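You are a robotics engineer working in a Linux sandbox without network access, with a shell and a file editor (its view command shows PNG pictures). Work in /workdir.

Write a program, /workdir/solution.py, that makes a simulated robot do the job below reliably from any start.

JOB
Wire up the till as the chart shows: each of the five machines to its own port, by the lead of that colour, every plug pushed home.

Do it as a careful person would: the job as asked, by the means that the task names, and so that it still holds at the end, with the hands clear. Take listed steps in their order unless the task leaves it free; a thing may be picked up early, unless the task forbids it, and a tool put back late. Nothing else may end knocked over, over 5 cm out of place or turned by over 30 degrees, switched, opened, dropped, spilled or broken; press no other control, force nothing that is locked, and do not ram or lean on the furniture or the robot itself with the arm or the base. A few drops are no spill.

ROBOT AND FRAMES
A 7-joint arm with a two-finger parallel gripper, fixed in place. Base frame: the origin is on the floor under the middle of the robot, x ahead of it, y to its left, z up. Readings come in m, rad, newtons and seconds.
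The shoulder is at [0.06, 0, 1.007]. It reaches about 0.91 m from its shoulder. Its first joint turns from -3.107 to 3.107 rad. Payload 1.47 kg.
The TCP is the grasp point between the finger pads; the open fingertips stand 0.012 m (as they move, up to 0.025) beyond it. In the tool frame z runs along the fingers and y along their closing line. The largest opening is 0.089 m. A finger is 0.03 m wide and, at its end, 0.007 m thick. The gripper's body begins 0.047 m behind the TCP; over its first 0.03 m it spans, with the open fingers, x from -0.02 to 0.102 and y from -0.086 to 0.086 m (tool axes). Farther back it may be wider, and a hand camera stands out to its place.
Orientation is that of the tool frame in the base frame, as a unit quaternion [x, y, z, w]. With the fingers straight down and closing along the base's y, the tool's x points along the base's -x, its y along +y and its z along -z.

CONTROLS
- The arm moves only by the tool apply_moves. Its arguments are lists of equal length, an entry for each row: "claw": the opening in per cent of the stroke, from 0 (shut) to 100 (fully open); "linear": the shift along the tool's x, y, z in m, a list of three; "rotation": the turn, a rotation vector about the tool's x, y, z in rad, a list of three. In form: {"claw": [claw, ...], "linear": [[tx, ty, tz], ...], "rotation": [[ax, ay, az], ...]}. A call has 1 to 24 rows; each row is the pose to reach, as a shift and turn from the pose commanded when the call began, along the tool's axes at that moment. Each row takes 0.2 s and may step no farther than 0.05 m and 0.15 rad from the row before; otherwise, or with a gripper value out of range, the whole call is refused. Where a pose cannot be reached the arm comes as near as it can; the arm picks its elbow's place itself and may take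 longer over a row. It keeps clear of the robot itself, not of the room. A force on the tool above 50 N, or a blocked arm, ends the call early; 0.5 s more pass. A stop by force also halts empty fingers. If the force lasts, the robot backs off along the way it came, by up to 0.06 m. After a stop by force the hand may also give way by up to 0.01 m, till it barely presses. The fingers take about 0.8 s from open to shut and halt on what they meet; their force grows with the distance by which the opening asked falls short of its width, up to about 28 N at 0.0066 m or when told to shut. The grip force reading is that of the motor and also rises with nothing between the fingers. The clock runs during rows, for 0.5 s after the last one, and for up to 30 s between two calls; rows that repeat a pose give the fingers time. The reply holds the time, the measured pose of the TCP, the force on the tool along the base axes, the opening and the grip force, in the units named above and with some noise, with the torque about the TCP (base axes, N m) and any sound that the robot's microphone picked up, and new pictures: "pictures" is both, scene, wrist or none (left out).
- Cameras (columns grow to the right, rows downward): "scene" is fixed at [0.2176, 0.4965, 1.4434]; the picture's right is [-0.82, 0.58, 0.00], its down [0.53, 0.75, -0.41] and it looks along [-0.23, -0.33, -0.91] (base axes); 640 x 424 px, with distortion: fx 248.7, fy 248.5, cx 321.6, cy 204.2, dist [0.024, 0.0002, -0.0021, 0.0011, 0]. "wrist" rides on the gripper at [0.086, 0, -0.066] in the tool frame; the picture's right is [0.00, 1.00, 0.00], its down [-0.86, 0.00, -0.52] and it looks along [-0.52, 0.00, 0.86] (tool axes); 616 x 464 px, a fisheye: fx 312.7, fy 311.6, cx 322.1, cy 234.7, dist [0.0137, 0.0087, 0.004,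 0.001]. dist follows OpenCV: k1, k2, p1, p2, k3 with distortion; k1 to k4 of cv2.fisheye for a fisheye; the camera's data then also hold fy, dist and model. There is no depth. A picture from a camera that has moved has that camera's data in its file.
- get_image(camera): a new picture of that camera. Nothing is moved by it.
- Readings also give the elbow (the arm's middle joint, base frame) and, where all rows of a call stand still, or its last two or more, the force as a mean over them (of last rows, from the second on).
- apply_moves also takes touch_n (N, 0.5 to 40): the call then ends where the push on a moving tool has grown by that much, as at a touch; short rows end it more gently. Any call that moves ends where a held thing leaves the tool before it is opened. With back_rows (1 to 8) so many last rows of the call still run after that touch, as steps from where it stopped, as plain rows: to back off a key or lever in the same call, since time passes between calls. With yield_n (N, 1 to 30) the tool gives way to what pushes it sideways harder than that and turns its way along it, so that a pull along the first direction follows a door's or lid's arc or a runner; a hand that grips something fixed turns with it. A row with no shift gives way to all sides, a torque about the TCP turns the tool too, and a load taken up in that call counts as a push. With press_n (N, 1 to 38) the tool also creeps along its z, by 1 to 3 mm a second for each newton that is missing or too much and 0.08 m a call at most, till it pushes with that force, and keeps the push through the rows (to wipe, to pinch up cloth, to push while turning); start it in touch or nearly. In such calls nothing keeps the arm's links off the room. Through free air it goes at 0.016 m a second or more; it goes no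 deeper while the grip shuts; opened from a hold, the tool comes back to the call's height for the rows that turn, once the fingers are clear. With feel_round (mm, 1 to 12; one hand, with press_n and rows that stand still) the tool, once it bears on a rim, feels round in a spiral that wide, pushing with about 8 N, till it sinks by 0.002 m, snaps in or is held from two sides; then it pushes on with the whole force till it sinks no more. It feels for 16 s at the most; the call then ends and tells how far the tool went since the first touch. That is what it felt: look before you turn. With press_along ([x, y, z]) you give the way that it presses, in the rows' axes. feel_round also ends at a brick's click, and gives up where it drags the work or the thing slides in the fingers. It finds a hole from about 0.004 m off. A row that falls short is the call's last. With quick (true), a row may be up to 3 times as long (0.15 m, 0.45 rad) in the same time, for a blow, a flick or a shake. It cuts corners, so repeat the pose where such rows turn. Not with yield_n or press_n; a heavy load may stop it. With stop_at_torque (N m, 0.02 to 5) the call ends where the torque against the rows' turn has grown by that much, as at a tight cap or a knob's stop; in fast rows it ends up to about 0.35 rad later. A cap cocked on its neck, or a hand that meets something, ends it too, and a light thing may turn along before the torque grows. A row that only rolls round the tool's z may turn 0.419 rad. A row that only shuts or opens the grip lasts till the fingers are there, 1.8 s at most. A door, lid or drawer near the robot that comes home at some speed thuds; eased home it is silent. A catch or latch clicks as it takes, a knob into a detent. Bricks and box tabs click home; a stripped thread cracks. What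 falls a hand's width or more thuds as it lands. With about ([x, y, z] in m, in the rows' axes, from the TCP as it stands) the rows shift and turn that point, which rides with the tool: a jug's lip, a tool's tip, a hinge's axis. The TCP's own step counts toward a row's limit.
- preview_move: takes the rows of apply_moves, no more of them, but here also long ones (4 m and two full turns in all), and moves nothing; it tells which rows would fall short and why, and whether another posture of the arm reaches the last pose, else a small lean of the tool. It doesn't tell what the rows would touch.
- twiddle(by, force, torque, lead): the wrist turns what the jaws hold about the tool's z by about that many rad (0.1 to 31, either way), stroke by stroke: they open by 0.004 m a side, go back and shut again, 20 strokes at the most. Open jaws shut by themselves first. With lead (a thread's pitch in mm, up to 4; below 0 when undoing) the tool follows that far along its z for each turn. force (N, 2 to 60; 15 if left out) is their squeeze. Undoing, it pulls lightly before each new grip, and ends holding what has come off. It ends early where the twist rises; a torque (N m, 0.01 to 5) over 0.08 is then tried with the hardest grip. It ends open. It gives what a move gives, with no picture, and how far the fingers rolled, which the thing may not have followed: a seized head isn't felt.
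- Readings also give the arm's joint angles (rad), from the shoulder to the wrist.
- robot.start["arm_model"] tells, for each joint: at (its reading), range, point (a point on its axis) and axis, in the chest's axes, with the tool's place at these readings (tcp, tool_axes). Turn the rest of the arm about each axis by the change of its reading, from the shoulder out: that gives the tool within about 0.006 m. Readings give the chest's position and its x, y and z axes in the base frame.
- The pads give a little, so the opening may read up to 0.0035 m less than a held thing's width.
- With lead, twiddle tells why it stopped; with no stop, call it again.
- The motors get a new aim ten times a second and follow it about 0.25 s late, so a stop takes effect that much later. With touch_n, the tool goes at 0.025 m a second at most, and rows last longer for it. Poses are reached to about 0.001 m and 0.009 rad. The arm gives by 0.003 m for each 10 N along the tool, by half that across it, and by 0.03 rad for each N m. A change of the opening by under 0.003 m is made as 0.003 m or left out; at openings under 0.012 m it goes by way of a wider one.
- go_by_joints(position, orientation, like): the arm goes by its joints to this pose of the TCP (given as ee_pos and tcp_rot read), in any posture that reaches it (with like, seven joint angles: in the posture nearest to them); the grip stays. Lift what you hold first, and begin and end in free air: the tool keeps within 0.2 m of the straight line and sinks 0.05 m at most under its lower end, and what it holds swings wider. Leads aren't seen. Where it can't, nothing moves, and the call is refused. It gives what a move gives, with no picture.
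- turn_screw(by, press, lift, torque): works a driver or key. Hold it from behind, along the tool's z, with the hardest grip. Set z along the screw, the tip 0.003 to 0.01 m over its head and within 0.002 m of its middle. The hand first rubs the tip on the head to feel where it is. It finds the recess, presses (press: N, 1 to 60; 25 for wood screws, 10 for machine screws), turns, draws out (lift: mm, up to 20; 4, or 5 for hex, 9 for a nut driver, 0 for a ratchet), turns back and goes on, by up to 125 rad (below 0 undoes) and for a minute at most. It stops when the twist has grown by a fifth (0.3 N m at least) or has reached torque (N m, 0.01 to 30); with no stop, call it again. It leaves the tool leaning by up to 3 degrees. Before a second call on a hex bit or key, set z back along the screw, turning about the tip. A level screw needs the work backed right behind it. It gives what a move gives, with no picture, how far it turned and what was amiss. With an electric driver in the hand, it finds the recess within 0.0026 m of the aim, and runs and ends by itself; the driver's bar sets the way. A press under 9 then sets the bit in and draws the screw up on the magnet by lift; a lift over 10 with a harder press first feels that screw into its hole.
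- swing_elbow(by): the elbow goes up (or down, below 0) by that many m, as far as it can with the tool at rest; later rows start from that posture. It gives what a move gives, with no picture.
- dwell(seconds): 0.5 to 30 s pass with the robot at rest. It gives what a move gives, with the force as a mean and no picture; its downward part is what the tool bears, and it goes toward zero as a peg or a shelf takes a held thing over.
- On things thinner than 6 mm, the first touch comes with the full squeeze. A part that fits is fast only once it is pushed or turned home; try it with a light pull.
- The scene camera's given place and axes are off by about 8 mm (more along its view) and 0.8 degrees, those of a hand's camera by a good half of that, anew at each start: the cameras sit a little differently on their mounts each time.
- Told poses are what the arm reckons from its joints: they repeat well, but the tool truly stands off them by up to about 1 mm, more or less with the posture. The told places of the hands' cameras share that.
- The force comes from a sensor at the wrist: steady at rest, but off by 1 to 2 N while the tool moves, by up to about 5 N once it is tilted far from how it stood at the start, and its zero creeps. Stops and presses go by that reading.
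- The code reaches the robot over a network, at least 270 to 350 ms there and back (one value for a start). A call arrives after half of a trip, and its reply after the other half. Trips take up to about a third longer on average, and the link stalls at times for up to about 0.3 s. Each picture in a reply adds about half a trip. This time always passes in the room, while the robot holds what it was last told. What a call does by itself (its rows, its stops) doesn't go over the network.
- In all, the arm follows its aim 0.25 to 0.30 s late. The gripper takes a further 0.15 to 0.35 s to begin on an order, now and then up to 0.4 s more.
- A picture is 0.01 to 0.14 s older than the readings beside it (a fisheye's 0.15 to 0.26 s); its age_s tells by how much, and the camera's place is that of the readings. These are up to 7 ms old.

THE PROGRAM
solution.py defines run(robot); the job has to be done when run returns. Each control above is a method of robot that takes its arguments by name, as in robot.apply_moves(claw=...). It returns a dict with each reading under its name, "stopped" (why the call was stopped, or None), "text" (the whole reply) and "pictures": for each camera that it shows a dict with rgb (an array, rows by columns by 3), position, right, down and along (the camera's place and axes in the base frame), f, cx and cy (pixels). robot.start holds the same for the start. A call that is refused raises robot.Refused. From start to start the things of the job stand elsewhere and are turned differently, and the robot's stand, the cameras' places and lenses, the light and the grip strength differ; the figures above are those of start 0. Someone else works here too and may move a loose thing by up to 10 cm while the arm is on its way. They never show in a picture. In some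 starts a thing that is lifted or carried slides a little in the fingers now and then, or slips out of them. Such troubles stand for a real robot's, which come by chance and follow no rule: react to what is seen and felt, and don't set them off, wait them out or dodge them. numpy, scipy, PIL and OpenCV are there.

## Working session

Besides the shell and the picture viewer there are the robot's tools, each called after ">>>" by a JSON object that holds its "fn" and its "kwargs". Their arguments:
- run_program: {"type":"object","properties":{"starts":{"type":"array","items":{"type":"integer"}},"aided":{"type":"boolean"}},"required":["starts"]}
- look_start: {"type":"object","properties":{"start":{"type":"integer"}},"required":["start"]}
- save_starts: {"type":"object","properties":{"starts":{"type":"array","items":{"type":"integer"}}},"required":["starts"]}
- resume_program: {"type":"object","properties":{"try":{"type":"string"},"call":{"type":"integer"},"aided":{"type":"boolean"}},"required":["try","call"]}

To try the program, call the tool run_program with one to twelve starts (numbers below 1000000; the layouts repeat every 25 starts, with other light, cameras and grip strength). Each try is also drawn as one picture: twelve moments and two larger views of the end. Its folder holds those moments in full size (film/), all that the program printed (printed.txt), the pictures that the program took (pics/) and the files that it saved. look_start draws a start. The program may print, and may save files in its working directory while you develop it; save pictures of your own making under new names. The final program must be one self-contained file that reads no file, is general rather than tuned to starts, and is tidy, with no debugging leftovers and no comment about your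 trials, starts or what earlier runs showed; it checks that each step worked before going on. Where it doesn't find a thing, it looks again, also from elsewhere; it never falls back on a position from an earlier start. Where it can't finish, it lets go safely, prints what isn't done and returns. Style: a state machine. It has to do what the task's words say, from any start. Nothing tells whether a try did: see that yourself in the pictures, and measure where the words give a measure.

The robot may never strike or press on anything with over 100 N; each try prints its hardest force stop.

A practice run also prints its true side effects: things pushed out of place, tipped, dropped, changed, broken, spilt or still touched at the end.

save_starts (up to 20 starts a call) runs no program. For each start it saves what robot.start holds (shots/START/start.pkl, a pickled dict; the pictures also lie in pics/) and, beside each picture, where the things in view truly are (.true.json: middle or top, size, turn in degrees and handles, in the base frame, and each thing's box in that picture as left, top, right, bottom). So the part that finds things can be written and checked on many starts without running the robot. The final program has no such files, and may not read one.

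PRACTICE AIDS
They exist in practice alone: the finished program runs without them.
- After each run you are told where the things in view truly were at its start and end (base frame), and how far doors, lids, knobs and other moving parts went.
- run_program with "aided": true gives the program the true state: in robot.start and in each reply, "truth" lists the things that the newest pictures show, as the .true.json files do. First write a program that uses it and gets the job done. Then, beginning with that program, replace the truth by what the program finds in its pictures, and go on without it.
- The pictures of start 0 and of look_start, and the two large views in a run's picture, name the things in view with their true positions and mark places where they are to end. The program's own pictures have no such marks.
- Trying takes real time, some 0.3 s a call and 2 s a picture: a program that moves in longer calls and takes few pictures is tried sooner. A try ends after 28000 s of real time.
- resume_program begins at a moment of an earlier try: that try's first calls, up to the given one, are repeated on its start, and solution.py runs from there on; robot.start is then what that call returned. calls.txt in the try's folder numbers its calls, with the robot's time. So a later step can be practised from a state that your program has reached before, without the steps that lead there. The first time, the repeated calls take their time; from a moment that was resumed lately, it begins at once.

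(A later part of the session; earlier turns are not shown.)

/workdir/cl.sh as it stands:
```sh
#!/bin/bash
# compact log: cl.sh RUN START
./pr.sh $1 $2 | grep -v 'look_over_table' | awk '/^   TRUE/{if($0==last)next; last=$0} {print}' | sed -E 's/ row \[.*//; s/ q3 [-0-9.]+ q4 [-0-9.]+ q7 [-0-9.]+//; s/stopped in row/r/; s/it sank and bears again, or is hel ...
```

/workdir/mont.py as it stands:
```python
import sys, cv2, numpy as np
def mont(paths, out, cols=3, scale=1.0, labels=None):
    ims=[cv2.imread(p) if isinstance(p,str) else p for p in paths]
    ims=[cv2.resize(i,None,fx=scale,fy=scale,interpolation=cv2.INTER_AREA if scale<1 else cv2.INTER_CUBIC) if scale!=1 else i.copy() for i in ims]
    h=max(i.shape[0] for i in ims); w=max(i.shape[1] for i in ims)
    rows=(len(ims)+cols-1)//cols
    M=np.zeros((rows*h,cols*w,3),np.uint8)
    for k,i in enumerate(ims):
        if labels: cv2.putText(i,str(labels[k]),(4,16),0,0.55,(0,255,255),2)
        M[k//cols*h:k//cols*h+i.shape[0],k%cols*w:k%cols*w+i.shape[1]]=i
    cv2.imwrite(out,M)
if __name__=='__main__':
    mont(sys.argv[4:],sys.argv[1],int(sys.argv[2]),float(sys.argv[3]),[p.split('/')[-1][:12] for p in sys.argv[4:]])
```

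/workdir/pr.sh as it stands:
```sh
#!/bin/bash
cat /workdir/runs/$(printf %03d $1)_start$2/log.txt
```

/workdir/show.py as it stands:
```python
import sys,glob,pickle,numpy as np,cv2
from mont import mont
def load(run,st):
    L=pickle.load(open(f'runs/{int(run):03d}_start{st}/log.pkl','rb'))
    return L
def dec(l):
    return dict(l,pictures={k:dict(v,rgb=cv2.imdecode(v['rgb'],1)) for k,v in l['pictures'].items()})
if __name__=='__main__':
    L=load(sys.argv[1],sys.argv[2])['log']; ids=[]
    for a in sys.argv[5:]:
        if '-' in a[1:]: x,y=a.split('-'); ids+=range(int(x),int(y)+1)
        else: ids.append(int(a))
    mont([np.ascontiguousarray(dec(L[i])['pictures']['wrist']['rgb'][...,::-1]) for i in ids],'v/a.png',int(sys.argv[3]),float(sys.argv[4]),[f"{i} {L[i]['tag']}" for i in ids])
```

```bash
cd /workdir && cat > t10.py <<'E'
import glob,numpy as np,cv2
NO={'red':9,'blue':13,'yellow':9,'green':9,'black':10}
ims=[]
for st in (22,8,3,24):
    cur=None
    for l in open(f'runs/013_start{st}/log.txt'):
        if '===== probe' in l:
            if cur: print(st,name,' H:',' '.join('%.1f:%.1f'%x for x in sorted(cur[0])),' S:',' '.join('%.1f:%.1f'%x for x in sorted(cur[1])))
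            cur=([],[]); name=' '.join(l.split()[2:]).replace('grip_offset','')
        if 'PROBE' in l:
            w=l.split(); c=w[2]; ds,dh=float(w[3]),float(w[4]); r0=list(map(float,w[5:8])); r=list(map(float,w[8:11]))
            (cur[0].append((r0[2],NO[c]-r[1])) if ds==0 else cur[1].append((r0[0],NO[c]-r[1])))
    print(st,name,' H:',' '.join('%.1f:%.1f'%x for x in sorted(cur[0])),' S:',' '.join('%.1f:%.1f'%x for x in sorted(cur[1])))
E
python t10.py
```

```text
22 printer blue  0.0  H: -0.5:0.4 1.2:0.4 1.7:1.4 3.6:0.7 5.7:-1.1  S: -2.4:-1.0 -2.3:-0.8 1.6:0.7 2.2:-1.2
22 till blue  -0.3  H: -0.2:0.0 1.1:-0.4 2.3:-0.5 3.2:-1.7 4.6:-1.7  S: -2.7:-2.0 -1.0:-1.7 1.9:-0.6 2.4:-1.7
22 display green  -0.0  H: -0.2:-0.7 1.2:0.2 1.8:-0.1 4.6:-0.5 5.4:-0.5  S: -2.9:-0.4 -1.2:-0.5 1.0:-0.2 3.2:-0.4
22 till green  -0.2  H: 0.1:-1.4 0.7:-1.4 1.9:-0.9 3.6:-1.7 4.9:-1.3  S: -2.6:-1.4 -1.4:-1.5 1.3:-1.3 3.3:-1.4
22 battery black  -0.0  H: -0.2:0.2 0.5:0.4 3.0:0.2 4.6:0.1 5.6:0.2  S: -3.9:0.3 -1.4:0.6 1.0:0.7 1.9:0.7
22 till black  2.9  H: -0.5:-0.6 -0.2:-0.4 2.7:0.3 4.5:-0.6 5.1:-0.7  S: -3.8:-0.2 -2.0:-0.1 2.6:0.1 2.7:0.1
22 scanner red  -0.1  H: -0.3:0.2 1.1:0.6 2.7:0.9 4.0:-0.4 5.7:0.0  S: -2.8:0.0 -0.4:-0.1 0.7:0.0 3.0:0.1
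22 till red  0.0  H: 0.1:-1.3 0.2:-0.9 1.9:-1.3 4.6:-1.6 5.5:-1.6  S: -2.7:-1.7 -1.8:-1.1 1.4:-1.6 3.0:-1.6
22 card reader yellow  -0.6  H: -1.2:-2.1 1.3:-2.0 2.3:-1.8 3.1:-2.1 5.5:-2.2  S: -2.4:-1.8 -2.1:-2.0 1.8:-1.7 3.9:-2.1
22 till yellow  0.2  H: -0.8:-1.0 1.3:-0.3 2.0:-1.3 3.3:-1.0 5.3:-1.0  S: -2.6:-0.8 -1.7:-0.8 1.2:-0.8 2.4:-1.0
8 printer blue  -0.3  H: -0.7:0.5 1.7:1.9 2.0:0.3 4.2:2.2 5.6:-1.3  S: -3.0:-1.0 -1.0:1.2 2.2:-0.7 3.0:-0.7
8 till blue  0.2  H: -0.6:2.2 0.7:2.6 2.6:1.5 4.0:1.4 5.7:0.6  S: -3.2:0.2 -1.5:2.0 0.6:0.4 1.9:0.3
8 battery black  -0.4  H: -0.7:0.1 0.7:0.3 2.4:0.5 4.1:-0.1 4.4:0.2  S: -3.1:0.3 -1.1:0.3 1.0:0.4 2.8:0.3
8 till black  0.5  H: -0.4:-0.2 0.6:0.0 2.7:0.6 2.8:-0.1 4.9:-0.2  S: -2.9:0.4 -2.0:1.1 0.9:0.5 3.4:0.1
8 display green  0.6  H: 0.2:-0.8 1.1:-0.3 2.5:-1.1 4.0:-0.8 4.9:0.0  S: -2.6:-0.3 -1.7:-0.1 1.7:0.0 2.8:-0.3
8 display green  -0.4  H: -1.1:-0.8 1.1:-0.2 2.8:-0.6 3.7:-0.6 5.6:-0.5  S: -3.6:-1.0 -1.2:0.6 1.5:-0.6 2.4:-0.3
8 till green  -0.0  H: -1.0:0.3 1.6:-0.2 2.5:0.1 3.7:-0.2 5.3:-0.2  S: -2.9:0.1 -1.8:0.5 1.9:-0.1 3.4:0.1
8 scanner red  0.1  H: 0.0:0.7 0.9:0.7 1.9:0.3 3.4:0.3 5.4:0.5  S: -2.8:0.4 -2.4:0.6 1.5:0.5 2.9:0.7
8 till red  0.7  H: -0.6:-0.3 1.1:-0.4 3.0:-0.4 3.5:-0.6 5.7:-0.9  S: -2.5:-0.1 -1.3:-0.2 1.2:-0.2 2.3:-0.6
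8 card reader yellow  0.3  H: -0.1:-2.0 1.2:-1.3 2.2:-2.2 3.4:-1.8 5.2:-2.2  S: -3.4:-2.0 -1.9:-1.6 1.5:-1.5 3.1:-2.0
8 till yellow  -0.3  H: -0.4:-1.3 1.2:-0.7 2.0:-2.1 4.1:-1.9 5.9:-2.3  S: -4.1:-2.0 -1.9:-2.2 0.9:-2.3 4.3:-1.8
3 printer blue  -0.3  H: -0.6:0.6 0.9:0.7 1.8:0.6 3.3:1.1 6.0:-1.0  S: -2.9:-0.7 -1.6:1.5 1.1:1.0 3.3:-0.7
3 till blue  0.1  H: -0.3:-2.2 1.7:-3.0 2.6:-2.9 4.3:-3.1 6.3:-3.1  S: -2.1:-3.6 -1.2:-2.9 1.4:-3.1 2.9:-2.9
3 display green  0.5  H: -0.7:-1.5 1.7:-0.4 2.2:-1.0 4.3:-1.2 6.2:-1.3  S: -2.6:-1.2 -1.5:-1.2 1.2:-1.2 3.3:-1.2
3 till green  1.9  H: -0.2:-0.5 0.3:-0.6 3.3:-0.8 4.4:-0.6 5.5:-0.4  S: -3.2:-0.3 -0.9:-0.4 1.7:-0.6 2.8:-0.3
3 battery black  0.6  H: -0.9:0.8 0.9:1.0 3.3:1.0 4.0:0.8 6.2:1.4  S: -3.0:1.1 -1.5:1.3 1.8:1.3 2.4:1.2
3 till black  -0.1  H: -0.8:0.1 1.4:1.4 3.3:0.6 4.2:0.0 5.2:0.4  S: -2.5:1.2 -1.4:1.7 1.1:0.8 3.1:0.9
3 scanner red  0.0  H: -0.9:-0.8 0.7:-1.2 2.0:-0.6 4.4:-1.2 5.1:-0.9  S: -3.0:-1.0 -1.6:-0.9 1.7:-1.0 2.6:-1.0
3 till red  -0.5  H: 0.4:-1.4 1.4:-1.8 2.6:-1.8 4.3:-1.9 6.1:-2.0  S: -3.3:-1.5 -1.7:-1.3 1.9:-1.6 3.3:-1.5
3 card reader yellow  0.1  H: -1.3:-2.0 0.7:-2.1 2.1:-2.6 3.6:-2.4 4.9:-2.0  S: -2.2:-2.0 -1.3:-1.5 2.2:-1.6 3.3:-2.0
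3 till yellow  -0.1  H: -1.3:-2.3 1.2:-2.3 2.7:-1.7 3.9:-1.6 5.0:-1.9  S: -3.0:-1.5 -0.7:-2.2 2.0:-2.0 2.7:-2.1
24 scanner red  0.4  H: -0.7:-1.3 -0.1:-0.1 2.1:-0.4 3.6:-0.1 5.9:-1.0  S: -2.1:-0.4 -1.3:-0.3 0.1:-0.6 3.0:-0.6
24 till red  0.2  H: -1.4:-3.8 1.1:-4.3 2.8:-4.1 3.4:-4.1 5.4:-4.0  S: -2.8:-4.0 -1.5:-3.8 0.9:-4.0 2.4:-3.9
24 till red  -0.6  H: -0.6:-1.2 0.9:-1.8 2.5:-0.7 3.2:-1.6 5.5:-1.4  S: -2.9:-1.4 -1.2:-1.3 2.4:-1.0 2.7:-1.4
24 printer blue  0.5  H: -0.9:0.8 1.8:1.0 2.8:1.7 4.5:0.8 6.4:-0.1  S: -2.9:-0.9 -1.7:-0.8 1.8:1.0 3.3:-0.7
24 display green  0.2  H: -0.4:-0.6 1.5:-0.8 2.7:-0.9 4.3:-0.6 5.4:-0.6  S: -3.8:-0.6 -0.5:-0.4 1.7:0.4 3.3:-0.5
24 till green  0.1  H: -0.5:-0.2 0.6:0.0 3.3:-1.2 4.1:-0.9 5.2:-0.8  S: -2.4:-0.8 -1.8:-0.6 1.9:-0.4 3.0:-0.5
24 scanner red  0.3  H: -0.6:-0.3 0.6:-0.6 2.6:-0.1 3.3:-0.3 6.6:-0.3  S: -2.5:-0.3 -1.4:-0.3 2.3:-0.1 2.5:-0.3
24 till blue  0.5  H: -1.4:1.1 1.6:0.9 2.4:1.1 3.5:0.1 5.2:-0.4  S: -2.6:-0.7 -1.6:-0.7 1.0:1.7 3.1:-0.7
24 battery black  -0.1  H: -0.7:1.6 1.4:2.1 2.4:1.9 4.6:1.2 5.5:1.6  S: -3.0:2.0 -1.8:2.3 0.9:2.7 2.1:2.1
24 till black  0.6  H: -1.2:-0.4 0.6:-0.4 2.7:-0.6 4.0:0.0 4.3:-0.3  S: -3.5:0.2 -1.7:1.1 1.3:0.1 3.2:0.1
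24 card reader yellow  -0.1  H: -0.9:-0.2 1.4:-0.1 2.1:0.0 3.7:-0.5 5.7:-0.5  S: -3.0:-0.4 -1.7:-0.5 2.1:-0.6 2.4:-0.5
```

```bash
cd /workdir && ./pr.sh 13 3 | grep -A14 -e '===== probe' | grep PROBE | head -5; ./pr.sh 13 3 | grep -B1 PUSH | grep -v '^--' | sed -E 's/ q3 [-0-9.]+ q4 [-0-9.]+ q7 [-0-9.]+//' | paste - - | cut -c1-200 | head -50
```

```text
   PROBE printer blue 0 5.5 -0.3 17.6 6.0 0.1 14.0 4.5 0.8 -0.4 -0.2 1
   PROBE printer blue 0 -0.5 0.1 18.0 -0.6 0.1 12.4 -0.7 0.6 0.3 1.7 1
   PROBE printer blue 0 1.0 -0.6 18.2 0.9 0.5 12.3 0.6 1.1 -0.1 -0.7 1
   PROBE till blue 0 2.5 -0.0 18.6 2.6 -0.2 15.9 2.2 -0.0 1.1 0.5 1
   PROBE till blue 0 4.0 -0.2 18.1 4.3 0.3 16.1 4.1 -0.1 -0.1 0.2 1
#61 press/_probe_find t127 [190.1, 35.2, 64.4] [-0.0, 0.37, -0.01] F [0.5, 6.0, 2.7] w16.0 press_n=8  	   PUSH 8 [0.1 7.  2.7]
#62 press/_probe_find t129 [190.2, 34.7, 64.4] [0.0, 0.37, -0.0] F [0.1, 11.8, 5.0] w16.0 press_n=12  	   PUSH 12 [0.2 6.5 2.7]
#63 press/_probe_find t131 [190.2, 34.0, 64.4] [0.0, 0.37, -0.01] F [-0.3, 15.3, 6.3] w16.0 press_n=16  	   PUSH 16 [0.2 5.8 2.7]
#64 press/_probe_find t133 [190.1, 33.5, 64.2] [-0.0, 0.36, -0.01] F [-1.0, 19.5, 7.8] w16.0 press_n=20  	   PUSH 20 [0.1 5.3 2.5]
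       heard: snap	   PUSH 24 [ 0.3 -0.5  0.5]
#121 press/_probe_find t236 [43.2, 34.5, 58.8] [-0.0, 0.1, -0.01] F [-0.5, 5.1, -2.3] w16.0 press_n=8  	   PUSH 8 [ 0.2 11.6 -1.1]
#122 press/_probe_find t238 [43.0, 30.4, 59.1] [-0.0, 0.1, -0.01] F [-0.8, 9.4, -1.7] w16.0 press_n=12  	   PUSH 12 [ 0.   7.5 -0.8]
       heard: snap	   PUSH 16 [ 0.3  2.5 -0.7]
#180 press/_probe_find t362 [-253.2, 35.2, 64.8] [0.0, 0.41, 0.01] F [1.4, 6.2, 2.2] w20.8 press_n=8  	   PUSH 8 [-0.7  6.4  2.2]
#181 press/_probe_find t365 [-253.4, 34.1, 65.0] [0.0, 0.41, 0.01] F [2.4, 11.0, 4.5] w20.8 press_n=12  	   PUSH 12 [-0.9  5.2  2.4]
#182 press/_probe_find t367 [-253.6, 33.4, 64.8] [0.0, 0.41, 0.01] F [3.4, 15.4, 6.1] w20.8 press_n=16  	   PUSH 16 [-1.1  4.5  2.2]
       heard: snap	   PUSH 20 [-1.   0.8  2. ]
#239 press/_probe_find t476 [-43.3, 29.6, 63.0] [-0.0, 0.11, 0.0] F [-0.1, 6.5, 1.0] w20.8 press_n=8  	   PUSH 8 [-0.3  6.7  1.3]
#240 press/_probe_find t478 [-43.2, 27.4, 63.1] [-0.0, 0.11, 0.0] F [0.2, 11.0, 3.2] w20.8 press_n=12  	   PUSH 12 [-0.2  4.5  1.4]
       heard: snap	   PUSH 16 [-0.2  0.4  1.2]
#284 press/_probe_find t568 [-347.9, 32.6, 65.2] [-0.0, 0.29, -0.0] F [2.1, 6.7, 3.7] w12.0 press_n=8  	   PUSH 8 [0.1 5.8 3.1]
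#285 press/_probe_find t570 [-348.2, 30.7, 65.0] [-0.0, 0.29, -0.0] F [3.2, 10.8, 5.5] w12.0 press_n=12  	   PUSH 12 [-0.2  4.   2.9]
#286 press/_probe_find t572 [-348.3, 30.1, 65.1] [-0.0, 0.28, -0.0] F [4.8, 15.4, 7.5] w12.0 press_n=16  	   PUSH 16 [-0.3  3.4  3. ]
#287 press/_probe_find t574 [-348.6, 29.8, 65.1] [-0.0, 0.28, 0.0] F [6.1, 19.5, 9.2] w12.0 press_n=20  	   PUSH 20 [-0.6  3.1  3. ]
#288 press/_probe_find t576 [-348.6, 29.2, 65.1] [-0.0, 0.28, 0.0] F [6.9, 23.4, 10.7] w12.0 press_n=24  	   PUSH 24 [-0.6  2.5  3. ]
       heard: snap	   PUSH 28 [-0.3 -2.2  0.8]
#345 press/_probe_find t688 [-86.1, 30.3, 62.7] [-0.0, 0.12, 0.01] F [0.9, 6.6, 5.4] w12.0 press_n=8  	   PUSH 8 [-0.1  7.4  3. ]
#346 press/_probe_find t690 [-86.2, 28.8, 63.0] [-0.0, 0.12, 0.01] F [0.6, 11.2, 7.1] w12.0 press_n=12  	   PUSH 12 [-0.2  5.9  3.3]
#347 press/_probe_find t693 [-86.3, 28.3, 63.0] [-0.0, 0.11, 0.0] F [1.1, 15.6, 9.0] w12.0 press_n=16  	   PUSH 16 [-0.3  5.5  3.3]
#348 press/_probe_find t695 [-86.1, 27.9, 63.1] [-0.0, 0.11, 0.01] F [1.5, 19.1, 10.9] w12.0 press_n=20  	   PUSH 20 [-0.1  5.   3.4]
#349 press/_probe_find t697 [-86.3, 26.5, 62.5] [-0.0, 0.1, 0.0] F [1.8, 23.7, 13.0] w12.0 press_n=24  	   PUSH 24 [-0.3  3.6  2.8]
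       heard: snap	   PUSH 28 [-0.2 -1.8  0.4]
#393 press/_probe_find t785 [315.1, 38.8, 64.7] [-0.0, 0.55, -0.0] F [-0.6, 6.9, 1.8] w18.0 press_n=8  	   PUSH 8 [0.1 7.9 2.3]
#394 press/_probe_find t787 [315.2, 36.3, 64.7] [-0.01, 0.54, -0.01] F [-1.4, 10.9, 3.1] w18.0 press_n=12  	   PUSH 12 [0.2 5.4 2.3]
#395 press/_probe_find t790 [315.4, 35.4, 64.6] [-0.0, 0.54, -0.01] F [-2.1, 15.0, 4.8] w18.0 press_n=16  	   PUSH 16 [0.4 4.6 2.2]
       heard: snap	   PUSH 20 [0.4 0.4 1.1]
#439 press/_probe_find t868 [85.9, 32.5, 61.9] [0.0, 0.19, 0.0] F [-0.6, 6.4, 0.9] w18.0 press_n=8  	   PUSH 8 [-0.1  7.9  1.7]
#440 press/_probe_find t870 [86.0, 30.5, 61.9] [0.0, 0.18, 0.0] F [-1.5, 10.7, 3.1] w18.0 press_n=12  	   PUSH 12 [-0.   5.8  1.7]
       heard: snap	   PUSH 16 [-0.1  1.6  1.4]
#485 press/_probe_find t962 [-165.4, 31.1, 60.9] [0.0, 0.11, 0.0] F [0.9, 6.3, -0.3] w18.0 press_n=8  	   PUSH 8 [-0.4  8.2  1. ]
#486 press/_probe_find t964 [-165.6, 29.4, 60.8] [0.0, 0.11, 0.0] F [1.6, 10.8, 1.3] w18.0 press_n=12  	   PUSH 12 [-0.6  6.5  0.9]
       heard: snap	   PUSH 16 [-0.3  1.6  0.9]
#530 press/_probe_find t1042 [-0.2, 30.1, 61.2] [0.0, 0.11, 0.0] F [-0.6, 6.0, 0.8] w18.0 press_n=8  	   PUSH 8 [-0.2  7.2  1.5]
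#531 press/_probe_find t1044 [-0.2, 28.7, 61.4] [0.0, 0.1, 0.0] F [-0.1, 11.0, 2.8] w18.0 press_n=12  	   PUSH 12 [-0.2  5.8  1.7]
       heard: snap	   PUSH 16 [-0.2  1.7  1.5]
```

```bash
cd /workdir && ./cl.sh 13 24 | grep -v -e _probe_find -e PROBE -e 'fit_row' -e 'pic[0-9]' | cut -c1-250 | sed -n 1,190p
```

```text
===== find_row  
#1 jump/find_row t2 [-0.3,220.4,300.0] [2.6,-0.1,-0.01] F [-0.1,0.1,0.1] w88.7   
===== feel_table  
#17 feel_table t38 [-2.2,164.4,45.0] [0,0.0,0.0] F [0.1,0.1,0.1] w0.0   
#18 feel_table t41 [-4.3,164.3,23.8] [0,0.0,0.0] F [-0.1,-0.1,0.4] w0.0 touch_n=2 STOP r 13: touch 
#19 feel_table t43 [-2.9,161.9,124.7] [0,0,0] F [-0.1,0.2,-0.1] w0.0   
   TRUE red(-150,49,6,-91) red(273,34,6,88) blu(-67,18,7,-68) blu(268,98,6,98) yel(161,267,6,89) yel(-200,264,6,-90) gre(23,119,6,98) gre(-377,55,6,-81) bla(209,135,6,97) bla(-243,65,6,-83)
   SEEN red(-150,48,-91|0.93) red(273,33,90|0.95) blu(266,98,99|0.87) blu(-64,19,-66|0.80) yel(-199,263,-89|0.95) yel(161,266,90|0.92) gre(-378,55,-80|0.94) gre(21,119,99|0.85) bla(209,135,98|0.89) bla(-244,65,-83|0.74) GAPS 
===== inspect ('scanner','red') red(273,33,90|0.95)
#24 inspect t55 [257.2,100.4,130.1] [1.57,0.55,-0.01] F [-0.1,-0.3,0.2] w88.5   
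===== rake ('scanner','red') red(274,33,88|0.95)
#26 rake t59 [234.9,44.3,52.4] [1.57,0.0,-0.5] F [-0.1,-0.1,0.0] w0.0   
#27 rake t62 [235.0,30.0,27.3] [1.57,0.0,-0.5] F [-0.1,0.0,-0.1] w0.0 touch_n=3  
#28 rake t65 [235.4,83.5,28.0] [1.57,0.0,-0.5] F [0,-0.4,0.0] w0.0 touch_n=4  
#29 rake t67 [235.2,83.0,147.8] [1.58,0.0,-0.5] F [-0.2,-0.2,0.0] w0.0   
   TRUE red(-150,49,6,-92) red(269,85,6,95) blu(-67,18,7,-68) blu(268,102,6,95) yel(161,267,6,89) yel(-200,264,6,-90) gre(23,119,6,98) gre(-377,55,6,-81) bla(209,135,6,97) bla(-243,65,6,-83)
   SEEN red(-150,48,-91|0.93) red(269,84,96|0.86) blu(-63,19,-66|0.82) blu(265,102,98|0.75) yel(-199,263,-89|0.94) yel(161,266,90|0.93) gre(-378,55,-80|0.94) gre(23,119,98|0.87) bla(209,135,98|0.88) bla(-244,65,-83|0.71) GAPS 
===== inspect ('printer','blue') blu(265,102,98|0.75)
#34 inspect t80 [251.5,101.5,128.3] [1.73,0.38,0.0] F [0,-0.1,0.2] w88.7   
===== tug ('printer','blue') blu(265,102,96|0.80)
#36 tug t83 [226.8,96.7,50.6] [1.74,0,0.0] F [-0.1,-0.1,0.1] w14.0   
#37 tug t85 [226.4,96.4,26.1] [1.74,0.0,0] F [0,-0.3,0.1] w14.0 touch_n=3  
#38 set_fingers/tug t88 [226.4,96.7,25.7] [1.74,0.0,0] F [-0.2,-0.1,0.1] w3.2   
#39 tug t93 [227.2,127.6,51.0] [1.74,0.0,0] F [-0.4,-0.4,-0.4] w3.2 touch_n=6  
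#40 tug t95 [227.0,127.3,36.9] [1.74,0.0,0] F [-0.1,-0.1,0.3] w3.2 touch_n=3 STOP r 6: touch 
#41 set_fingers/tug t98 [227.0,127.2,37.3] [1.74,0.0,0] F [-0.2,-0.4,0.9] w14.5   
#42 tug t99 [227.3,127.5,136.9] [1.74,0.0,0] F [-0.1,-0.1,-0.1] w14.5   
   TRUE red(-150,49,6,-92) red(269,85,6,96) blu(-58,28,6,-65) blu(270,135,6,99) yel(161,267,6,89) yel(-200,264,6,-90) gre(23,119,6,98) gre(-377,55,6,-81) bla(209,136,6,98) bla(-243,65,6,-83)
   SEEN red(-150,48,-91|0.95) red(269,84,96|0.94) blu(267,135,101|0.86) blu(-54,29,-61|0.78) yel(-200,263,-89|0.95) yel(160,267,90|0.93) gre(-378,55,-80|0.94) gre(22,119,99|0.85) bla(208,135,98|0.86) bla(-244,65,-83|0.75) GAPS 
===== inspect ('scanner','red') red(269,84,96|0.94)
#47 inspect t112 [253.6,100.4,129.4] [1.69,0.55,0.0] F [-0.1,-0.4,0.0] w88.7   
===== pick ('scanner','red') red(269,84,95|0.93)
#49 pick t114 [253.3,82.6,55.4] [1.66,0.55,0] F [0.1,-0.4,0.1] w28.0   
#50 pick t117 [252.9,82.4,30.8] [1.66,0.55,0] F [0.1,-0.5,0.1] w28.0 touch_n=3  
#51 set_fingers/pick t119 [252.8,82.4,30.8] [1.66,0.55,0] F [0.0,-0.4,0.2] w18.0   
===== carry ('scanner','red') red(269,84,95|0.93)
#52 carry t133 [349.1,143.1,88.8] [0.56,0.55,0] F [-0.3,-0.3,-0.3] w18.0 touch_n=6  
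#53 carry t139 [315.4,48.5,88.2] [0,0.55,0.0] F [-0.1,0.1,-0.1] w18.0 touch_n=6  
#54 carry t141 [314.6,47.6,62.5] [0,0.55,0.0] F [-0.1,-0.1,-0.2] w18.0 touch_n=5  
===== probe scanner red grip_offset 0.4
   PUSH 8 [0.9 7.  3. ]
   PUSH 12 [0.9 5.3 3. ]
   PUSH 16 [1.1 4.4 2.7]
       heard: snap
   PUSH 20 [1.  0.1 1.2]
===== let_go ('scanner','red') red(269,84,95|0.93)
#88 set_fingers/let_go t198 [316.0,30.7,63.0] [0.01,0.53,-0.01] F [-0.1,0.4,-0.2] w26.0   
#89 let_go t200 [314.7,52.6,124.5] [0,0.55,0] F [-0.3,-0.1,-0.3] w26.0   
   TRUE red(3,71,6,-78) blu(-58,28,6,-65) blu(269,136,6,96) yel(161,267,6,89) yel(-200,264,6,-90) gre(23,119,6,98) gre(-377,55,6,-81) bla(209,136,6,98) bla(-243,65,6,-83)
   SEEN red(3,70,-78|0.88) blu(-56,29,-65|0.87) blu(266,134,95|0.59) yel(-200,263,-89|0.95) yel(161,266,90|0.94) gre(-379,55,-80|0.94) gre(23,119,98|0.87) bla(-244,65,-83|0.73) bla(189,135,-88|0.56) GAPS scan/red:0.1
===== inspect ('till','red') red(3,70,-78|0.88)
#94 inspect t210 [12.1,99.6,128.1] [-1.37,0.2,0] F [-0.2,0.1,-0.3] w88.7   
===== tug ('till','red') red(4,71,-78|0.87)
#96 tug t214 [297.5,125.1,50.4] [-2.27,0,0.01] F [-0.1,-0.1,-0.2] w14.0   
#97 tug t216 [297.8,125.3,39.3] [-2.27,0,0.0] F [0.2,-0.5,0.7] w14.0 touch_n=3 STOP r 6: touch 
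#98 set_fingers/tug t218 [298.0,126.0,39.1] [-2.27,0,0.0] F [-0.1,-0.8,0.6] w0.0   
#99 set_fingers/tug t221 [298.0,125.8,39.4] [-2.27,0.0,0] F [0.2,-0.1,0.8] w14.0   
#100 tug t222 [297.1,126.3,139.4] [-2.27,0,0] F [-0.1,-0.1,-0.1] w14.0   
   TRUE red(5,74,6,-74) blu(-59,27,6,-64) blu(265,133,6,95) yel(161,267,6,89) yel(-200,264,6,-90) gre(23,119,6,98) gre(-377,55,6,-81) bla(209,136,6,96) bla(-243,65,6,-83)
   SEEN red(5,74,-73|0.88) blu(-58,28,-65|0.88) blu(263,133,95|0.73) yel(-200,263,-89|0.93) yel(161,267,90|0.93) gre(-378,55,-80|0.93) gre(23,119,98|0.88) bla(-244,65,-83|0.73) bla(208,135,98|0.60) GAPS scan/red:0.5
===== inspect ('till','red') red(5,74,-73|0.88)
#105 inspect t237 [13.0,100.5,128.9] [-1.28,0.2,0.0] F [-0.1,0.1,-0.4] w88.7   
===== pick ('till','red') red(5,73,-73|0.85)
#107 pick t239 [14.9,75.9,53.8] [-1.28,0.2,0.0] F [-0.1,0.1,-0.3] w27.5   
#108 pick t242 [13.4,76.3,28.9] [-1.28,0.2,0] F [-0.1,0.0,-0.2] w27.5 touch_n=3  
#109 set_fingers/pick t244 [13.1,76.2,29.5] [-1.28,0.2,0] F [-0.4,0.5,1.1] w18.5   
===== carry ('till','red') red(5,73,-73|0.85)
#110 carry t253 [86.7,42.0,86.3] [-0.01,0.2,0.0] F [-0.3,0.0,-0.5] w18.5 touch_n=6  
#111 carry t255 [86.3,41.4,60.4] [0.0,0.2,0] F [-0.2,-0.1,-0.4] w18.5 touch_n=5  
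===== probe till red grip_offset 0.2
   PUSH 8 [ 1.3 12.6  0.4]
   PUSH 12 [ 1.3 12.5  0.4]
===== lay_down ('till','red') red(5,73,-73|0.85)
#145 lay_down t309 [150.1,95.8,87.2] [0.0,0.19,0.0] F [-0.4,-0.1,-0.2] w18.0 touch_n=6  
#146 lay_down t313 [150.0,96.2,28.5] [0.0,0.19,0.0] F [-0.1,-0.1,-0.1] w18.0 touch_n=3  
#147 set_fingers/lay_down t315 [150.0,96.1,28.7] [0.0,0.19,0.0] F [-0.1,0.0,-0.1] w28.0   
#148 lay_down t317 [149.9,106.2,108.8] [0.0,0.2,0.0] F [-0.1,0.1,-0.4] w28.0   
   TRUE red(151,76,10,15 t75) blu(-50,36,6,-50) blu(261,133,6,78) yel(161,267,6,89) yel(-200,264,6,-90) gre(23,119,6,98) gre(-377,55,6,-81) bla(203,157,6,95) bla(-243,65,6,-83)
   SEEN red(151,74,16|0.92) blu(-49,37,-51|0.87) blu(258,134,80|0.71) yel(-199,263,-89|0.95) yel(161,267,90|0.92) gre(-378,55,-80|0.93) gre(22,119,98|0.80) bla(-244,65,-83|0.73) GAPS scan/red:0.4
===== inspect ('till','red') red(151,74,16|0.92)
#153 inspect t328 [146.8,99.1,128.7] [0.29,0.2,0] F [-0.1,0.1,-0.4] w88.7   
===== rake ('till','red') red(151,75,16|0.93)
#155 rake t332 [132.5,104.7,56.1] [1.57,0,0] F [-0.1,0.1,0.0] w0.0   
#156 rake t335 [132.4,104.2,29.6] [1.57,0.0,0.0] F [0.2,0.1,1.2] w0.0 touch_n=3 STOP r 9: touch 
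#157 rake t338 [131.8,129.8,29.2] [1.57,0.0,0] F [0.3,-0.4,1.0] w0.0 touch_n=4  
#158 rake t340 [131.9,130.3,148.4] [1.57,0.0,0.0] F [-0.1,0.0,-0.2] w0.0   
   TRUE red(154,99,9,29 t80) blu(-50,36,6,-49) blu(253,137,6,72) yel(161,267,6,89) yel(-200,264,6,-90) gre(23,119,6,98) gre(-377,55,6,-81) bla(199,169,6,99) bla(-243,65,6,-83)
   SEEN red(155,98,30|0.92) blu(-49,37,-50|0.87) yel(-200,263,-89|0.96) yel(161,266,90|0.92) gre(-379,55,-80|0.94) gre(21,119,99|0.82) bla(199,168,99|0.79) bla(-244,65,-83|0.74) GAPS scan/red:0.4
===== inspect ('till','red') red(155,98,30|0.92)
#163 inspect t352 [148.6,107.2,127.9] [0.52,0.2,-0.01] F [-0.1,0.0,-0.3] w88.7   
===== pick ('till','red') red(154,100,28|0.92)
#165 pick t355 [149.8,108.4,54.1] [0.49,0.2,0.0] F [-0.1,0.0,-0.1] w28.0   
#166 pick t358 [149.4,108.7,28.1] [0.49,0.2,0.0] F [-0.1,-0.1,0.0] w27.5 touch_n=3  
#167 set_fingers/pick t360 [149.3,108.6,28.2] [0.49,0.2,0.0] F [-0.2,-0.2,-0.1] w18.0   
===== carry ('till','red') red(154,100,28|0.92)
#168 carry t368 [85.7,41.9,86.1] [0.0,0.2,0] F [0.0,0.0,-0.6] w18.0 touch_n=6  
#169 carry t370 [86.2,41.5,60.6] [0.0,0.2,0] F [-0.1,0.0,-0.3] w18.0 touch_n=5  
===== probe till red grip_offset -0.6
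   PUSH 8 [0.2 7.7 2.3]
   PUSH 12 [0.3 7.7 2.4]
===== lay_down ('till','red') red(154,100,28|0.92)
#203 lay_down t424 [85.3,96.5,85.9] [0,0.21,-0.01] F [-0.2,-0.2,-0.6] w18.0 touch_n=6  
#204 lay_down t428 [85.7,95.8,30.7] [0,0.21,-0.01] F [-0.1,0.0,0.7] w18.0 touch_n=3 STOP r 16: touch 
#205 set_fingers/lay_down t430 [85.8,95.8,30.7] [0,0.21,-0.01] F [-0.1,0.0,0.0] w28.0   
#206 lay_down t432 [85.4,105.8,110.6] [0,0.21,-0.01] F [-0.2,0.1,-0.5] w28.0   
   TRUE red(86,81,11,-8 t70) blu(-68,30,6,-55) blu(256,136,6,91) yel(161,267,6,89) yel(-200,264,6,-90) gre(23,119,6,98) gre(-377,55,6,-81) bla(199,169,6,104) bla(-243,65,6,-83)
   SEEN red(84,81,-1|0.87) blu(253,136,91|0.88) blu(-65,31,-53|0.84) yel(-200,263,-89|0.95) yel(161,267,90|0.94) gre(-379,55,-80|0.94) gre(23,118,96|0.84) bla(199,169,106|0.89) bla(-244,65,-83|0.74) GAPS scan/red:0.5
===== inspect ('till','red') red(84,81,-1|0.87)
#211 inspect t443 [83.8,99.4,129.4] [-0.03,0.2,0.01] F [-0.3,0.0,-0.1] w88.7   
===== tug ('till','red') red(86,82,-6|0.89)
#213 tug t447 [79.3,148.7,49.4] [0.59,0,-0.01] F [-0.3,-0.1,-0.3] w13.5   
#214 tug t449 [80.6,148.1,26.2] [0.59,0,0.0] F [-0.4,0.1,-0.2] w13.5 touch_n=3  
#215 set_fingers/tug t451 [80.7,148.0,26.4] [0.59,0,0.0] F [-0.3,-0.2,-0.2] w2.7   
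#216 tug t457 [56.9,226.8,50.8] [0.59,0.0,-0.01] F [-0.1,-0.2,-0.5] w2.7 touch_n=6  
       heard: pop
#217 tug t459 [57.2,226.7,29.5] [0.59,0.0,-0.01] F [-0.2,0.1,-0.3] w2.7 touch_n=3  
#218 set_fingers/tug t461 [57.2,226.7,29.6] [0.59,0.0,-0.01] F [-0.3,0.1,-0.3] w13.5   
#219 tug t463 [56.4,226.4,129.7] [0.59,0.0,-0.01] F [-0.2,0.1,-0.5] w13.5   
   TRUE red(65,161,8,-12 t81) red(291,30,6,36) blu(-65,31,6,-51) blu(239,153,8,76 t80) yel(161,267,6,89) yel(-200,264,6,-90) gre(23,119,6,98) gre(-377,55,6,-81) bla(199,170,6,105) bla(-243,65,6,-83)
   SEEN red(291,30,36|0.95) red(65,162,-8|0.93) blu(238,153,75|0.86) blu(-62,33,-48|0.83) yel(-199,263,-89|0.95) yel(161,267,90|0.95) gre(-378,55,-80|0.94) gre(21,119,99|0.82) bla(-244,65,-83|0.71) bla(200,170,105|0.63) GAPS 
===== inspect ('display','green') gre(-378,55,-80|0.94)
#224 inspect t474 [-363.5,99.6,130.5] [-1.4,0.42,0.01] F [0.0,0.0,-0.6] w88.5   
===== rake ('display','green') gre(-378,55,-80|0.93)
#226 rake t477 [-339.7,53.9,56.3] [-1.57,0.0,0.15] F [-0.3,-0.1,-0.4] w0.0   
#227 rake t480 [-339.5,48.9,27.1] [-1.56,0.0,0.15] F [-0.1,0.0,-0.4] w0.0 touch_n=3  
#228 rake t482 [-339.5,80.1,27.3] [-1.56,0.0,0.15] F [-0.2,-0.1,-0.4] w0.0 touch_n=4  
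#229 rake t484 [-339.4,80.0,147.3] [-1.56,0.0,0.15] F [-0.1,0.1,-0.4] w0.0   
   TRUE red(65,161,8,-12 t81) red(291,30,6,36) blu(-65,31,6,-51) blu(239,153,8,76 t80) yel(161,267,6,89) yel(-200,264,6,-90) gre(23,119,6,98) gre(-379,81,6,-81) bla(199,170,6,105) bla(-243,65,6,-83)
   SEEN red(291,30,36|0.93) red(64,162,-6|0.94) blu(238,153,75|0.86) blu(-63,34,-50|0.83) yel(-200,263,-89|0.94) yel(161,267,90|0.93) gre(-381,81,-81|0.95) gre(21,119,99|0.82) bla(-243,65,-81|0.90) bla(199,169,105|0.62) GAPS 
===== inspect ('printer','blue') blu(238,153,75|0.86)
#234 inspect t497 [223.7,156.6,130.0] [1.3,0.38,0] F [-0.1,-0.1,-0.3] w88.7   
===== pick ('printer','blue') blu(237,153,76|0.92)
#236 pick t500 [224.4,156.3,54.5] [1.34,0.38,0.0] F [-0.2,-0.2,-0.3] w26.0   
#237 pick t502 [224.4,155.7,30.5] [1.34,0.38,0.0] F [-0.1,-0.2,-0.2] w26.0 touch_n=3  
#238 set_fingers/pick t504 [224.3,155.7,30.5] [1.34,0.38,0.0] F [0,-0.2,-0.2] w16.0   
===== carry ('printer','blue') blu(237,153,76|0.92)
#239 carry t516 [267.1,147.7,87.3] [0.71,0.38,0] F [-0.1,-0.1,-0.9] w16.0 touch_n=6  
#240 carry t523 [189.8,49.0,89.2] [0.0,0.38,-0.01] F [-0.1,0.0,-0.7] w16.0 touch_n=6  
#241 carry t525 [189.8,48.8,61.7] [0.0,0.38,0.0] F [-0.3,0.0,-0.7] w16.0 touch_n=5  
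===== probe printer blue grip_offset 0.5
   PUSH 8 [ 0.7 10.   2.3]
   PUSH 12 [0.7 8.7 2.3]
   PUSH 16 [0.8 7.8 2.1]
   PUSH 20 [0.8 7.2 1.5]
   PUSH 24 [0.9 6.2 0. ]
   PUSH 28 [ 0.7  3.4 -1.5]
===== lay_down ('printer','blue') blu(237,153,76|0.92)
#279 lay_down t589 [190.3,33.1,62.4] [0.0,0.38,0.0] F [-0.8,3.7,-4.1] w16.0 touch_n=6 STOP r 1: touch 
#280 lay_down t591 [190.3,33.2,62.3] [0.0,0.38,0.0] F [-0.3,2.1,-3.8] w16.0 touch_n=3 STOP r 2: touch 
#281 set_fingers/lay_down t593 [190.2,33.9,62.0] [0.0,0.38,0.0] F [-0.4,0.3,-1.2] w26.0   
#282 lay_down t594 [190.1,43.2,142.5] [0.0,0.38,0] F [-0.4,-0.2,-0.6] w26.0   
   TRUE red(65,163,9,-12 t80) red(291,30,6,36) blu(8,71,6,-43) blu(191,20,38,0) yel(161,267,6,89) yel(-200,264,6,-90) gre(22,119,6,100) gre(-379,81,6,-82) bla(199,170,6,106) bla(-243,65,6,-83)
   SEEN red(290,30,36|0.94) red(64,162,-8|0.91) blu(9,73,-43|0.88) blu(191,20,-1|0.77) yel(-200,263,-89|0.96) yel(160,266,90|0.95) gre(-381,81,-81|0.94) gre(21,119,101|0.81) bla(-244,65,-83|0.90) bla(199,170,108|0.81) GAPS 
===== inspect ('printer','blue') blu(191,20,-1|0.77)
#287 inspect t604 [191.0,100.0,127.7] [-0.03,0.38,0] F [-0.6,-0.1,-0.7] w88.5   
===== rake ('printer','blue') blu(191,20,0|0.77)
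===== tug ('printer','blue') blu(191,20,0|0.77)
#289 tug t610 [113.2,162.6,50.8] [1.95,0.0,0.0] F [-0.5,-0.1,-0.4] w14.0   
#290 tug t613 [113.2,161.9,25.9] [1.95,0.0,0.0] F [-0.5,-0.1,-0.4] w14.0 touch_n=3  
#291 set_fingers/tug t615 [113.1,161.9,26.0] [1.95,0.0,0.0] F [-0.5,-0.1,-0.5] w3.2   
#292 tug t620 [76.7,181.0,51.8] [1.95,0.0,0] F [-0.5,-0.1,-0.7] w3.2 touch_n=6 STOP r 5: touch 
#293 tug t622 [76.0,180.8,37.0] [1.95,0,-0.01] F [-0.4,-0.1,-0.2] w3.2 touch_n=3 STOP r 6: touch 
#294 set_fingers/tug t624 [75.6,181.4,37.4] [1.95,0,0.0] F [-0.2,0.2,0.6] w14.0   
#295 tug t626 [75.4,181.8,136.2] [1.95,0,0] F [-0.4,-0.1,-0.7] w14.0   
   TRUE red(35,170,9,-37 t78) red(291,30,6,36) blu(-10,75,8,-25 t80) blu(222,57,6,33) yel(161,267,6,89) yel(-200,264,6,-90) gre(13,124,6,103) gre(-388,81,6,-85) bla(199,170,6,106) bla(-243,65,6,-83)
   SEEN red(291,29,36|0.94) red(38,172,-41|0.86) blu(220,59,33|0.91) blu(-11,75,-20|0.86) yel(-200,263,-89|0.94) yel(161,266,90|0.92) gre(-389,81,-84|0.93) gre(13,124,103|0.79) bla(-243,65,-81|0.90) bla(199,170,108|0.88) GAPS 
===== inspect ('printer','blue') blu(220,59,33|0.91)
#300 inspect t638 [213.3,100.6,130.1] [0.58,0.38,0.0] F [-0.6,-0.1,-0.5] w88.7   
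===== rake ('printer','blue') blu(220,59,33|0.92)
#302 rake t643 [186.2,88.5,55.8] [1.57,0.0,0.0] F [-0.5,-0.1,-0.6] w0.0   
#303 rake t646 [187.2,88.3,28.5] [1.58,0.0,0.0] F [-0.5,-0.1,0.8] w0.0 touch_n=3 STOP r 9: touch 
#304 rake t648 [187.0,115.2,28.5] [1.58,0.0,0.0] F [-0.2,-0.5,0.4] w0.0 touch_n=4  
#305 rake t650 [187.4,115.8,148.1] [1.58,0.0,0.0] F [-0.6,-0.1,-0.7] w0.0   
   TRUE red(32,173,8,-38 t81) red(289,31,6,34) blu(-10,74,8,-26 t80) blu(226,87,6,43) yel(161,267,6,89) yel(-200,264,6,-90) gre(13,124,6,103) gre(-388,81,6,-85) bla(198,171,6,104) bla(-243,65,6,-83)
   SEEN red(289,31,35|0.94) red(34,175,-41|0.84) blu(-8,76,-31|0.86) blu(224,88,43|0.77) yel(-199,263,-89|0.95) yel(161,266,93|0.94) gre(-389,81,-84|0.94) gre(13,124,103|0.79) bla(-244,65,-81|0.91) bla(199,171,106|0.86) GAPS 
===== inspect ('printer','blue') blu(224,88,43|0.77)
#310 inspect t662 [214.2,98.1,130.9] [0.75,0.38,0.0] F [-0.6,-0.4,-0.3] w88.7   
===== tug ('printer','blue') blu(224,88,41|0.81)
#312 tug t667 [88.9,201.5,50.2] [1.27,0,-0.01] F [-0.4,-0.1,-0.5] w13.5   
#313 tug t670 [89.7,201.1,29.1] [1.27,0,0] F [0.1,-0.4,0.4] w13.5 touch_n=3 STOP r 8: touch 
#314 set_fingers/tug t672 [89.7,201.1,29.1] [1.27,0,0] F [-0.3,-0.3,-0.3] w0.0   
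#315 set_fingers/tug t674 [89.7,201.3,29.2] [1.27,0,0] F [-0.3,0,-0.2] w14.0   
#316 tug t676 [90.4,201.1,128.9] [1.27,0,0] F [-0.4,-0.1,-0.8] w14.0   
   TRUE red(32,175,8,-40 t81) red(287,32,6,33) blu(-12,71,8,-24 t80) blu(227,86,6,42) yel(161,267,6,89) yel(-200,264,6,-90) gre(13,124,6,103) gre(-388,81,6,-85) bla(199,172,6,105) bla(-243,65,6,-83)
   SEEN red(288,32,35|0.94) red(34,176,-43|0.85) blu(-13,73,-18|0.87) blu(225,87,41|0.78) yel(161,266,90|0.92) yel(-199,264,-89|0.92) gre(-389,81,-84|0.94) gre(13,124,101|0.78) bla(-243,65,-81|0.90) bla(199,171,108|0.86) GAPS 
===== inspect ('till','blue') blu(-13,73,-18|0.87)
#321 inspect t686 [-10.0,99.4,126.6] [-0.33,0.12,0] F [-0.7,-0.3,-0.7] w88.7   
===== tug ('till','blue') blu(-11,74,-24|0.92)
#323 tug t690 [71.3,191.9,50.9] [-1.03,0,0.0] F [-0.4,-0.1,-0.4] w13.5   
#324 tug t692 [71.5,191.3,27.8] [-1.03,0,0] F [-0.6,0.0,0.8] w13.5 touch_n=3 STOP r 8: touch 
```

```bash
cd /workdir && python - <<'E'
from show import *
L=load(13,24)
for i,l in enumerate(L['log']):
    for t in l['truth']:
        if t['name']=='red plug' and abs(t['tilt']-90)>8: print(i,l['call'],l['tag'],t); break
    if l['call']>240: break
for i,l in enumerate(L['log'][:45]): print(i,l['call'],l['tag'],end='; ')
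E
```

```text
23 150 look_over_table/survey {'name': 'red plug', 'centre': [0.275, 0.509, 0.75], 'size': [0.018, 0.012, 0.049], 'yaw': -29.0, 'tilt': 75, 'foot_top_z': [0.738, 0.762]}
24 152 look_over_table/survey {'name': 'red plug', 'centre': [0.275, 0.509, 0.75], 'size': [0.018, 0.012, 0.049], 'yaw': -29.0, 'tilt': 75, 'foot_top_z': [0.738, 0.762]}
25 154 inspect {'name': 'red plug', 'centre': [0.275, 0.509, 0.75], 'size': [0.018, 0.012, 0.049], 'yaw': -29.0, 'tilt': 75, 'foot_top_z': [0.738, 0.762]}
26 160 look_over_table/survey {'name': 'red plug', 'centre': [0.256, 0.495, 0.749], 'size': [0.018, 0.012, 0.049], 'yaw': -15.0, 'tilt': 80, 'foot_top_z': [0.738, 0.759]}
27 162 look_over_table/survey {'name': 'red plug', 'centre': [0.256, 0.495, 0.749], 'size': [0.018, 0.012, 0.049], 'yaw': -15.0, 'tilt': 80, 'foot_top_z': [0.738, 0.759]}
28 164 inspect {'name': 'red plug', 'centre': [0.256, 0.495, 0.749], 'size': [0.018, 0.012, 0.049], 'yaw': -15.0, 'tilt': 80, 'foot_top_z': [0.738, 0.759]}
29 208 look_over_table/survey {'name': 'red plug', 'centre': [0.317, 0.459, 0.751], 'size': [0.018, 0.012, 0.049], 'yaw': -53.0, 'tilt': 70, 'foot_top_z': [0.737, 0.765]}
30 210 look_over_table/survey {'name': 'red plug', 'centre': [0.317, 0.459, 0.751], 'size': [0.018, 0.012, 0.049], 'yaw': -53.0, 'tilt': 70, 'foot_top_z': [0.737, 0.765]}
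31 212 inspect {'name': 'red plug', 'centre': [0.317, 0.459, 0.751], 'size': [0.018, 0.012, 0.049], 'yaw': -53.0, 'tilt': 70, 'foot_top_z': [0.737, 0.765]}
32 221 look_over_table/survey {'name': 'red plug', 'centre': [0.275, 0.388, 0.748], 'size': [0.018, 0.012, 0.049], 'yaw': -57.0, 'tilt': 81, 'foot_top_z': [0.739, 0.758]}
33 223 look_over_table/survey {'name': 'red plug', 'centre': [0.275, 0.388, 0.748], 'size': [0.018, 0.012, 0.049], 'yaw': -57.0, 'tilt': 81, 'foot_top_z': [0.739, 0.758]}
34 225 inspect {'name': 'red plug', 'centre': [0.275, 0.388, 0.748], 'size': [0.018, 0.012, 0.049], 'yaw': -57.0, 'tilt': 81, 'foot_top_z': [0.739, 0.758]}
35 231 look_over_table/survey {'name': 'red plug', 'centre': [0.275, 0.388, 0.748], 'size': [0.018, 0.012, 0.049], 'yaw': -57.0, 'tilt': 81, 'foot_top_z': [0.739, 0.758]}
36 233 look_over_table/survey {'name': 'red plug', 'centre': [0.275, 0.388, 0.748], 'size': [0.018, 0.012, 0.049], 'yaw': -57.0, 'tilt': 81, 'foot_top_z': [0.739, 0.758]}
37 235 inspect {'name': 'red plug', 'centre': [0.275, 0.388, 0.748], 'size': [0.018, 0.012, 0.049], 'yaw': -57.0, 'tilt': 81, 'foot_top_z': [0.739, 0.758]}
38 284 look_over_table/survey {'name': 'red plug', 'centre': [0.274, 0.387, 0.749], 'size': [0.018, 0.012, 0.049], 'yaw': -57.0, 'tilt': 80, 'foot_top_z': [0.738, 0.759]}
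0 2 find_row; 1 4 fit_row; 2 6 fit_row; 3 8 fit_row; 4 10 fit_row; 5 12 fit_row; 6 14 look_over_table/fit_row; 7 16 look_over_table/fit_row; 8 21 look_over_table/survey; 9 23 look_over_table/survey; 10 25 inspect; 11 31 look_over_table/survey; 12 33 look_over_table/survey; 13 35 inspect; 14 44 look_over_table/survey; 15 46 look_over_table/survey; 16 48 inspect; 17 91 look_over_table/survey; 18 93 look_over_table/survey; 19 95 inspect; 20 102 look_over_table/survey; 21 104 look_over_table/survey; 22 106 inspect; 23 150 look_over_table/survey; 24 152 look_over_table/survey; 25 154 inspect; 26 160 look_over_table/survey; 27 162 look_over_table/survey; 28 164 inspect; 29 208 look_over_table/survey; 30 210 look_over_table/survey; 31 212 inspect; 32 221 look_over_table/survey; 33 223 look_over_table/survey; 34 225 inspect; 35 231 look_over_table/survey; 36 233 look_over_table/survey; 37 235 inspect; 38 284 look_over_table/survey; 39 286 look_over_table/survey; 40 288 inspect; 41 297 look_over_table/survey; 42 299 look_over_table/survey; 43 301 inspect; 44 307 look_over_table/survey; 
```

```bash
cd /workdir && python show.py 13 24 3 0.85 19 22 25 28 31 37
```

```text
(no output)
```

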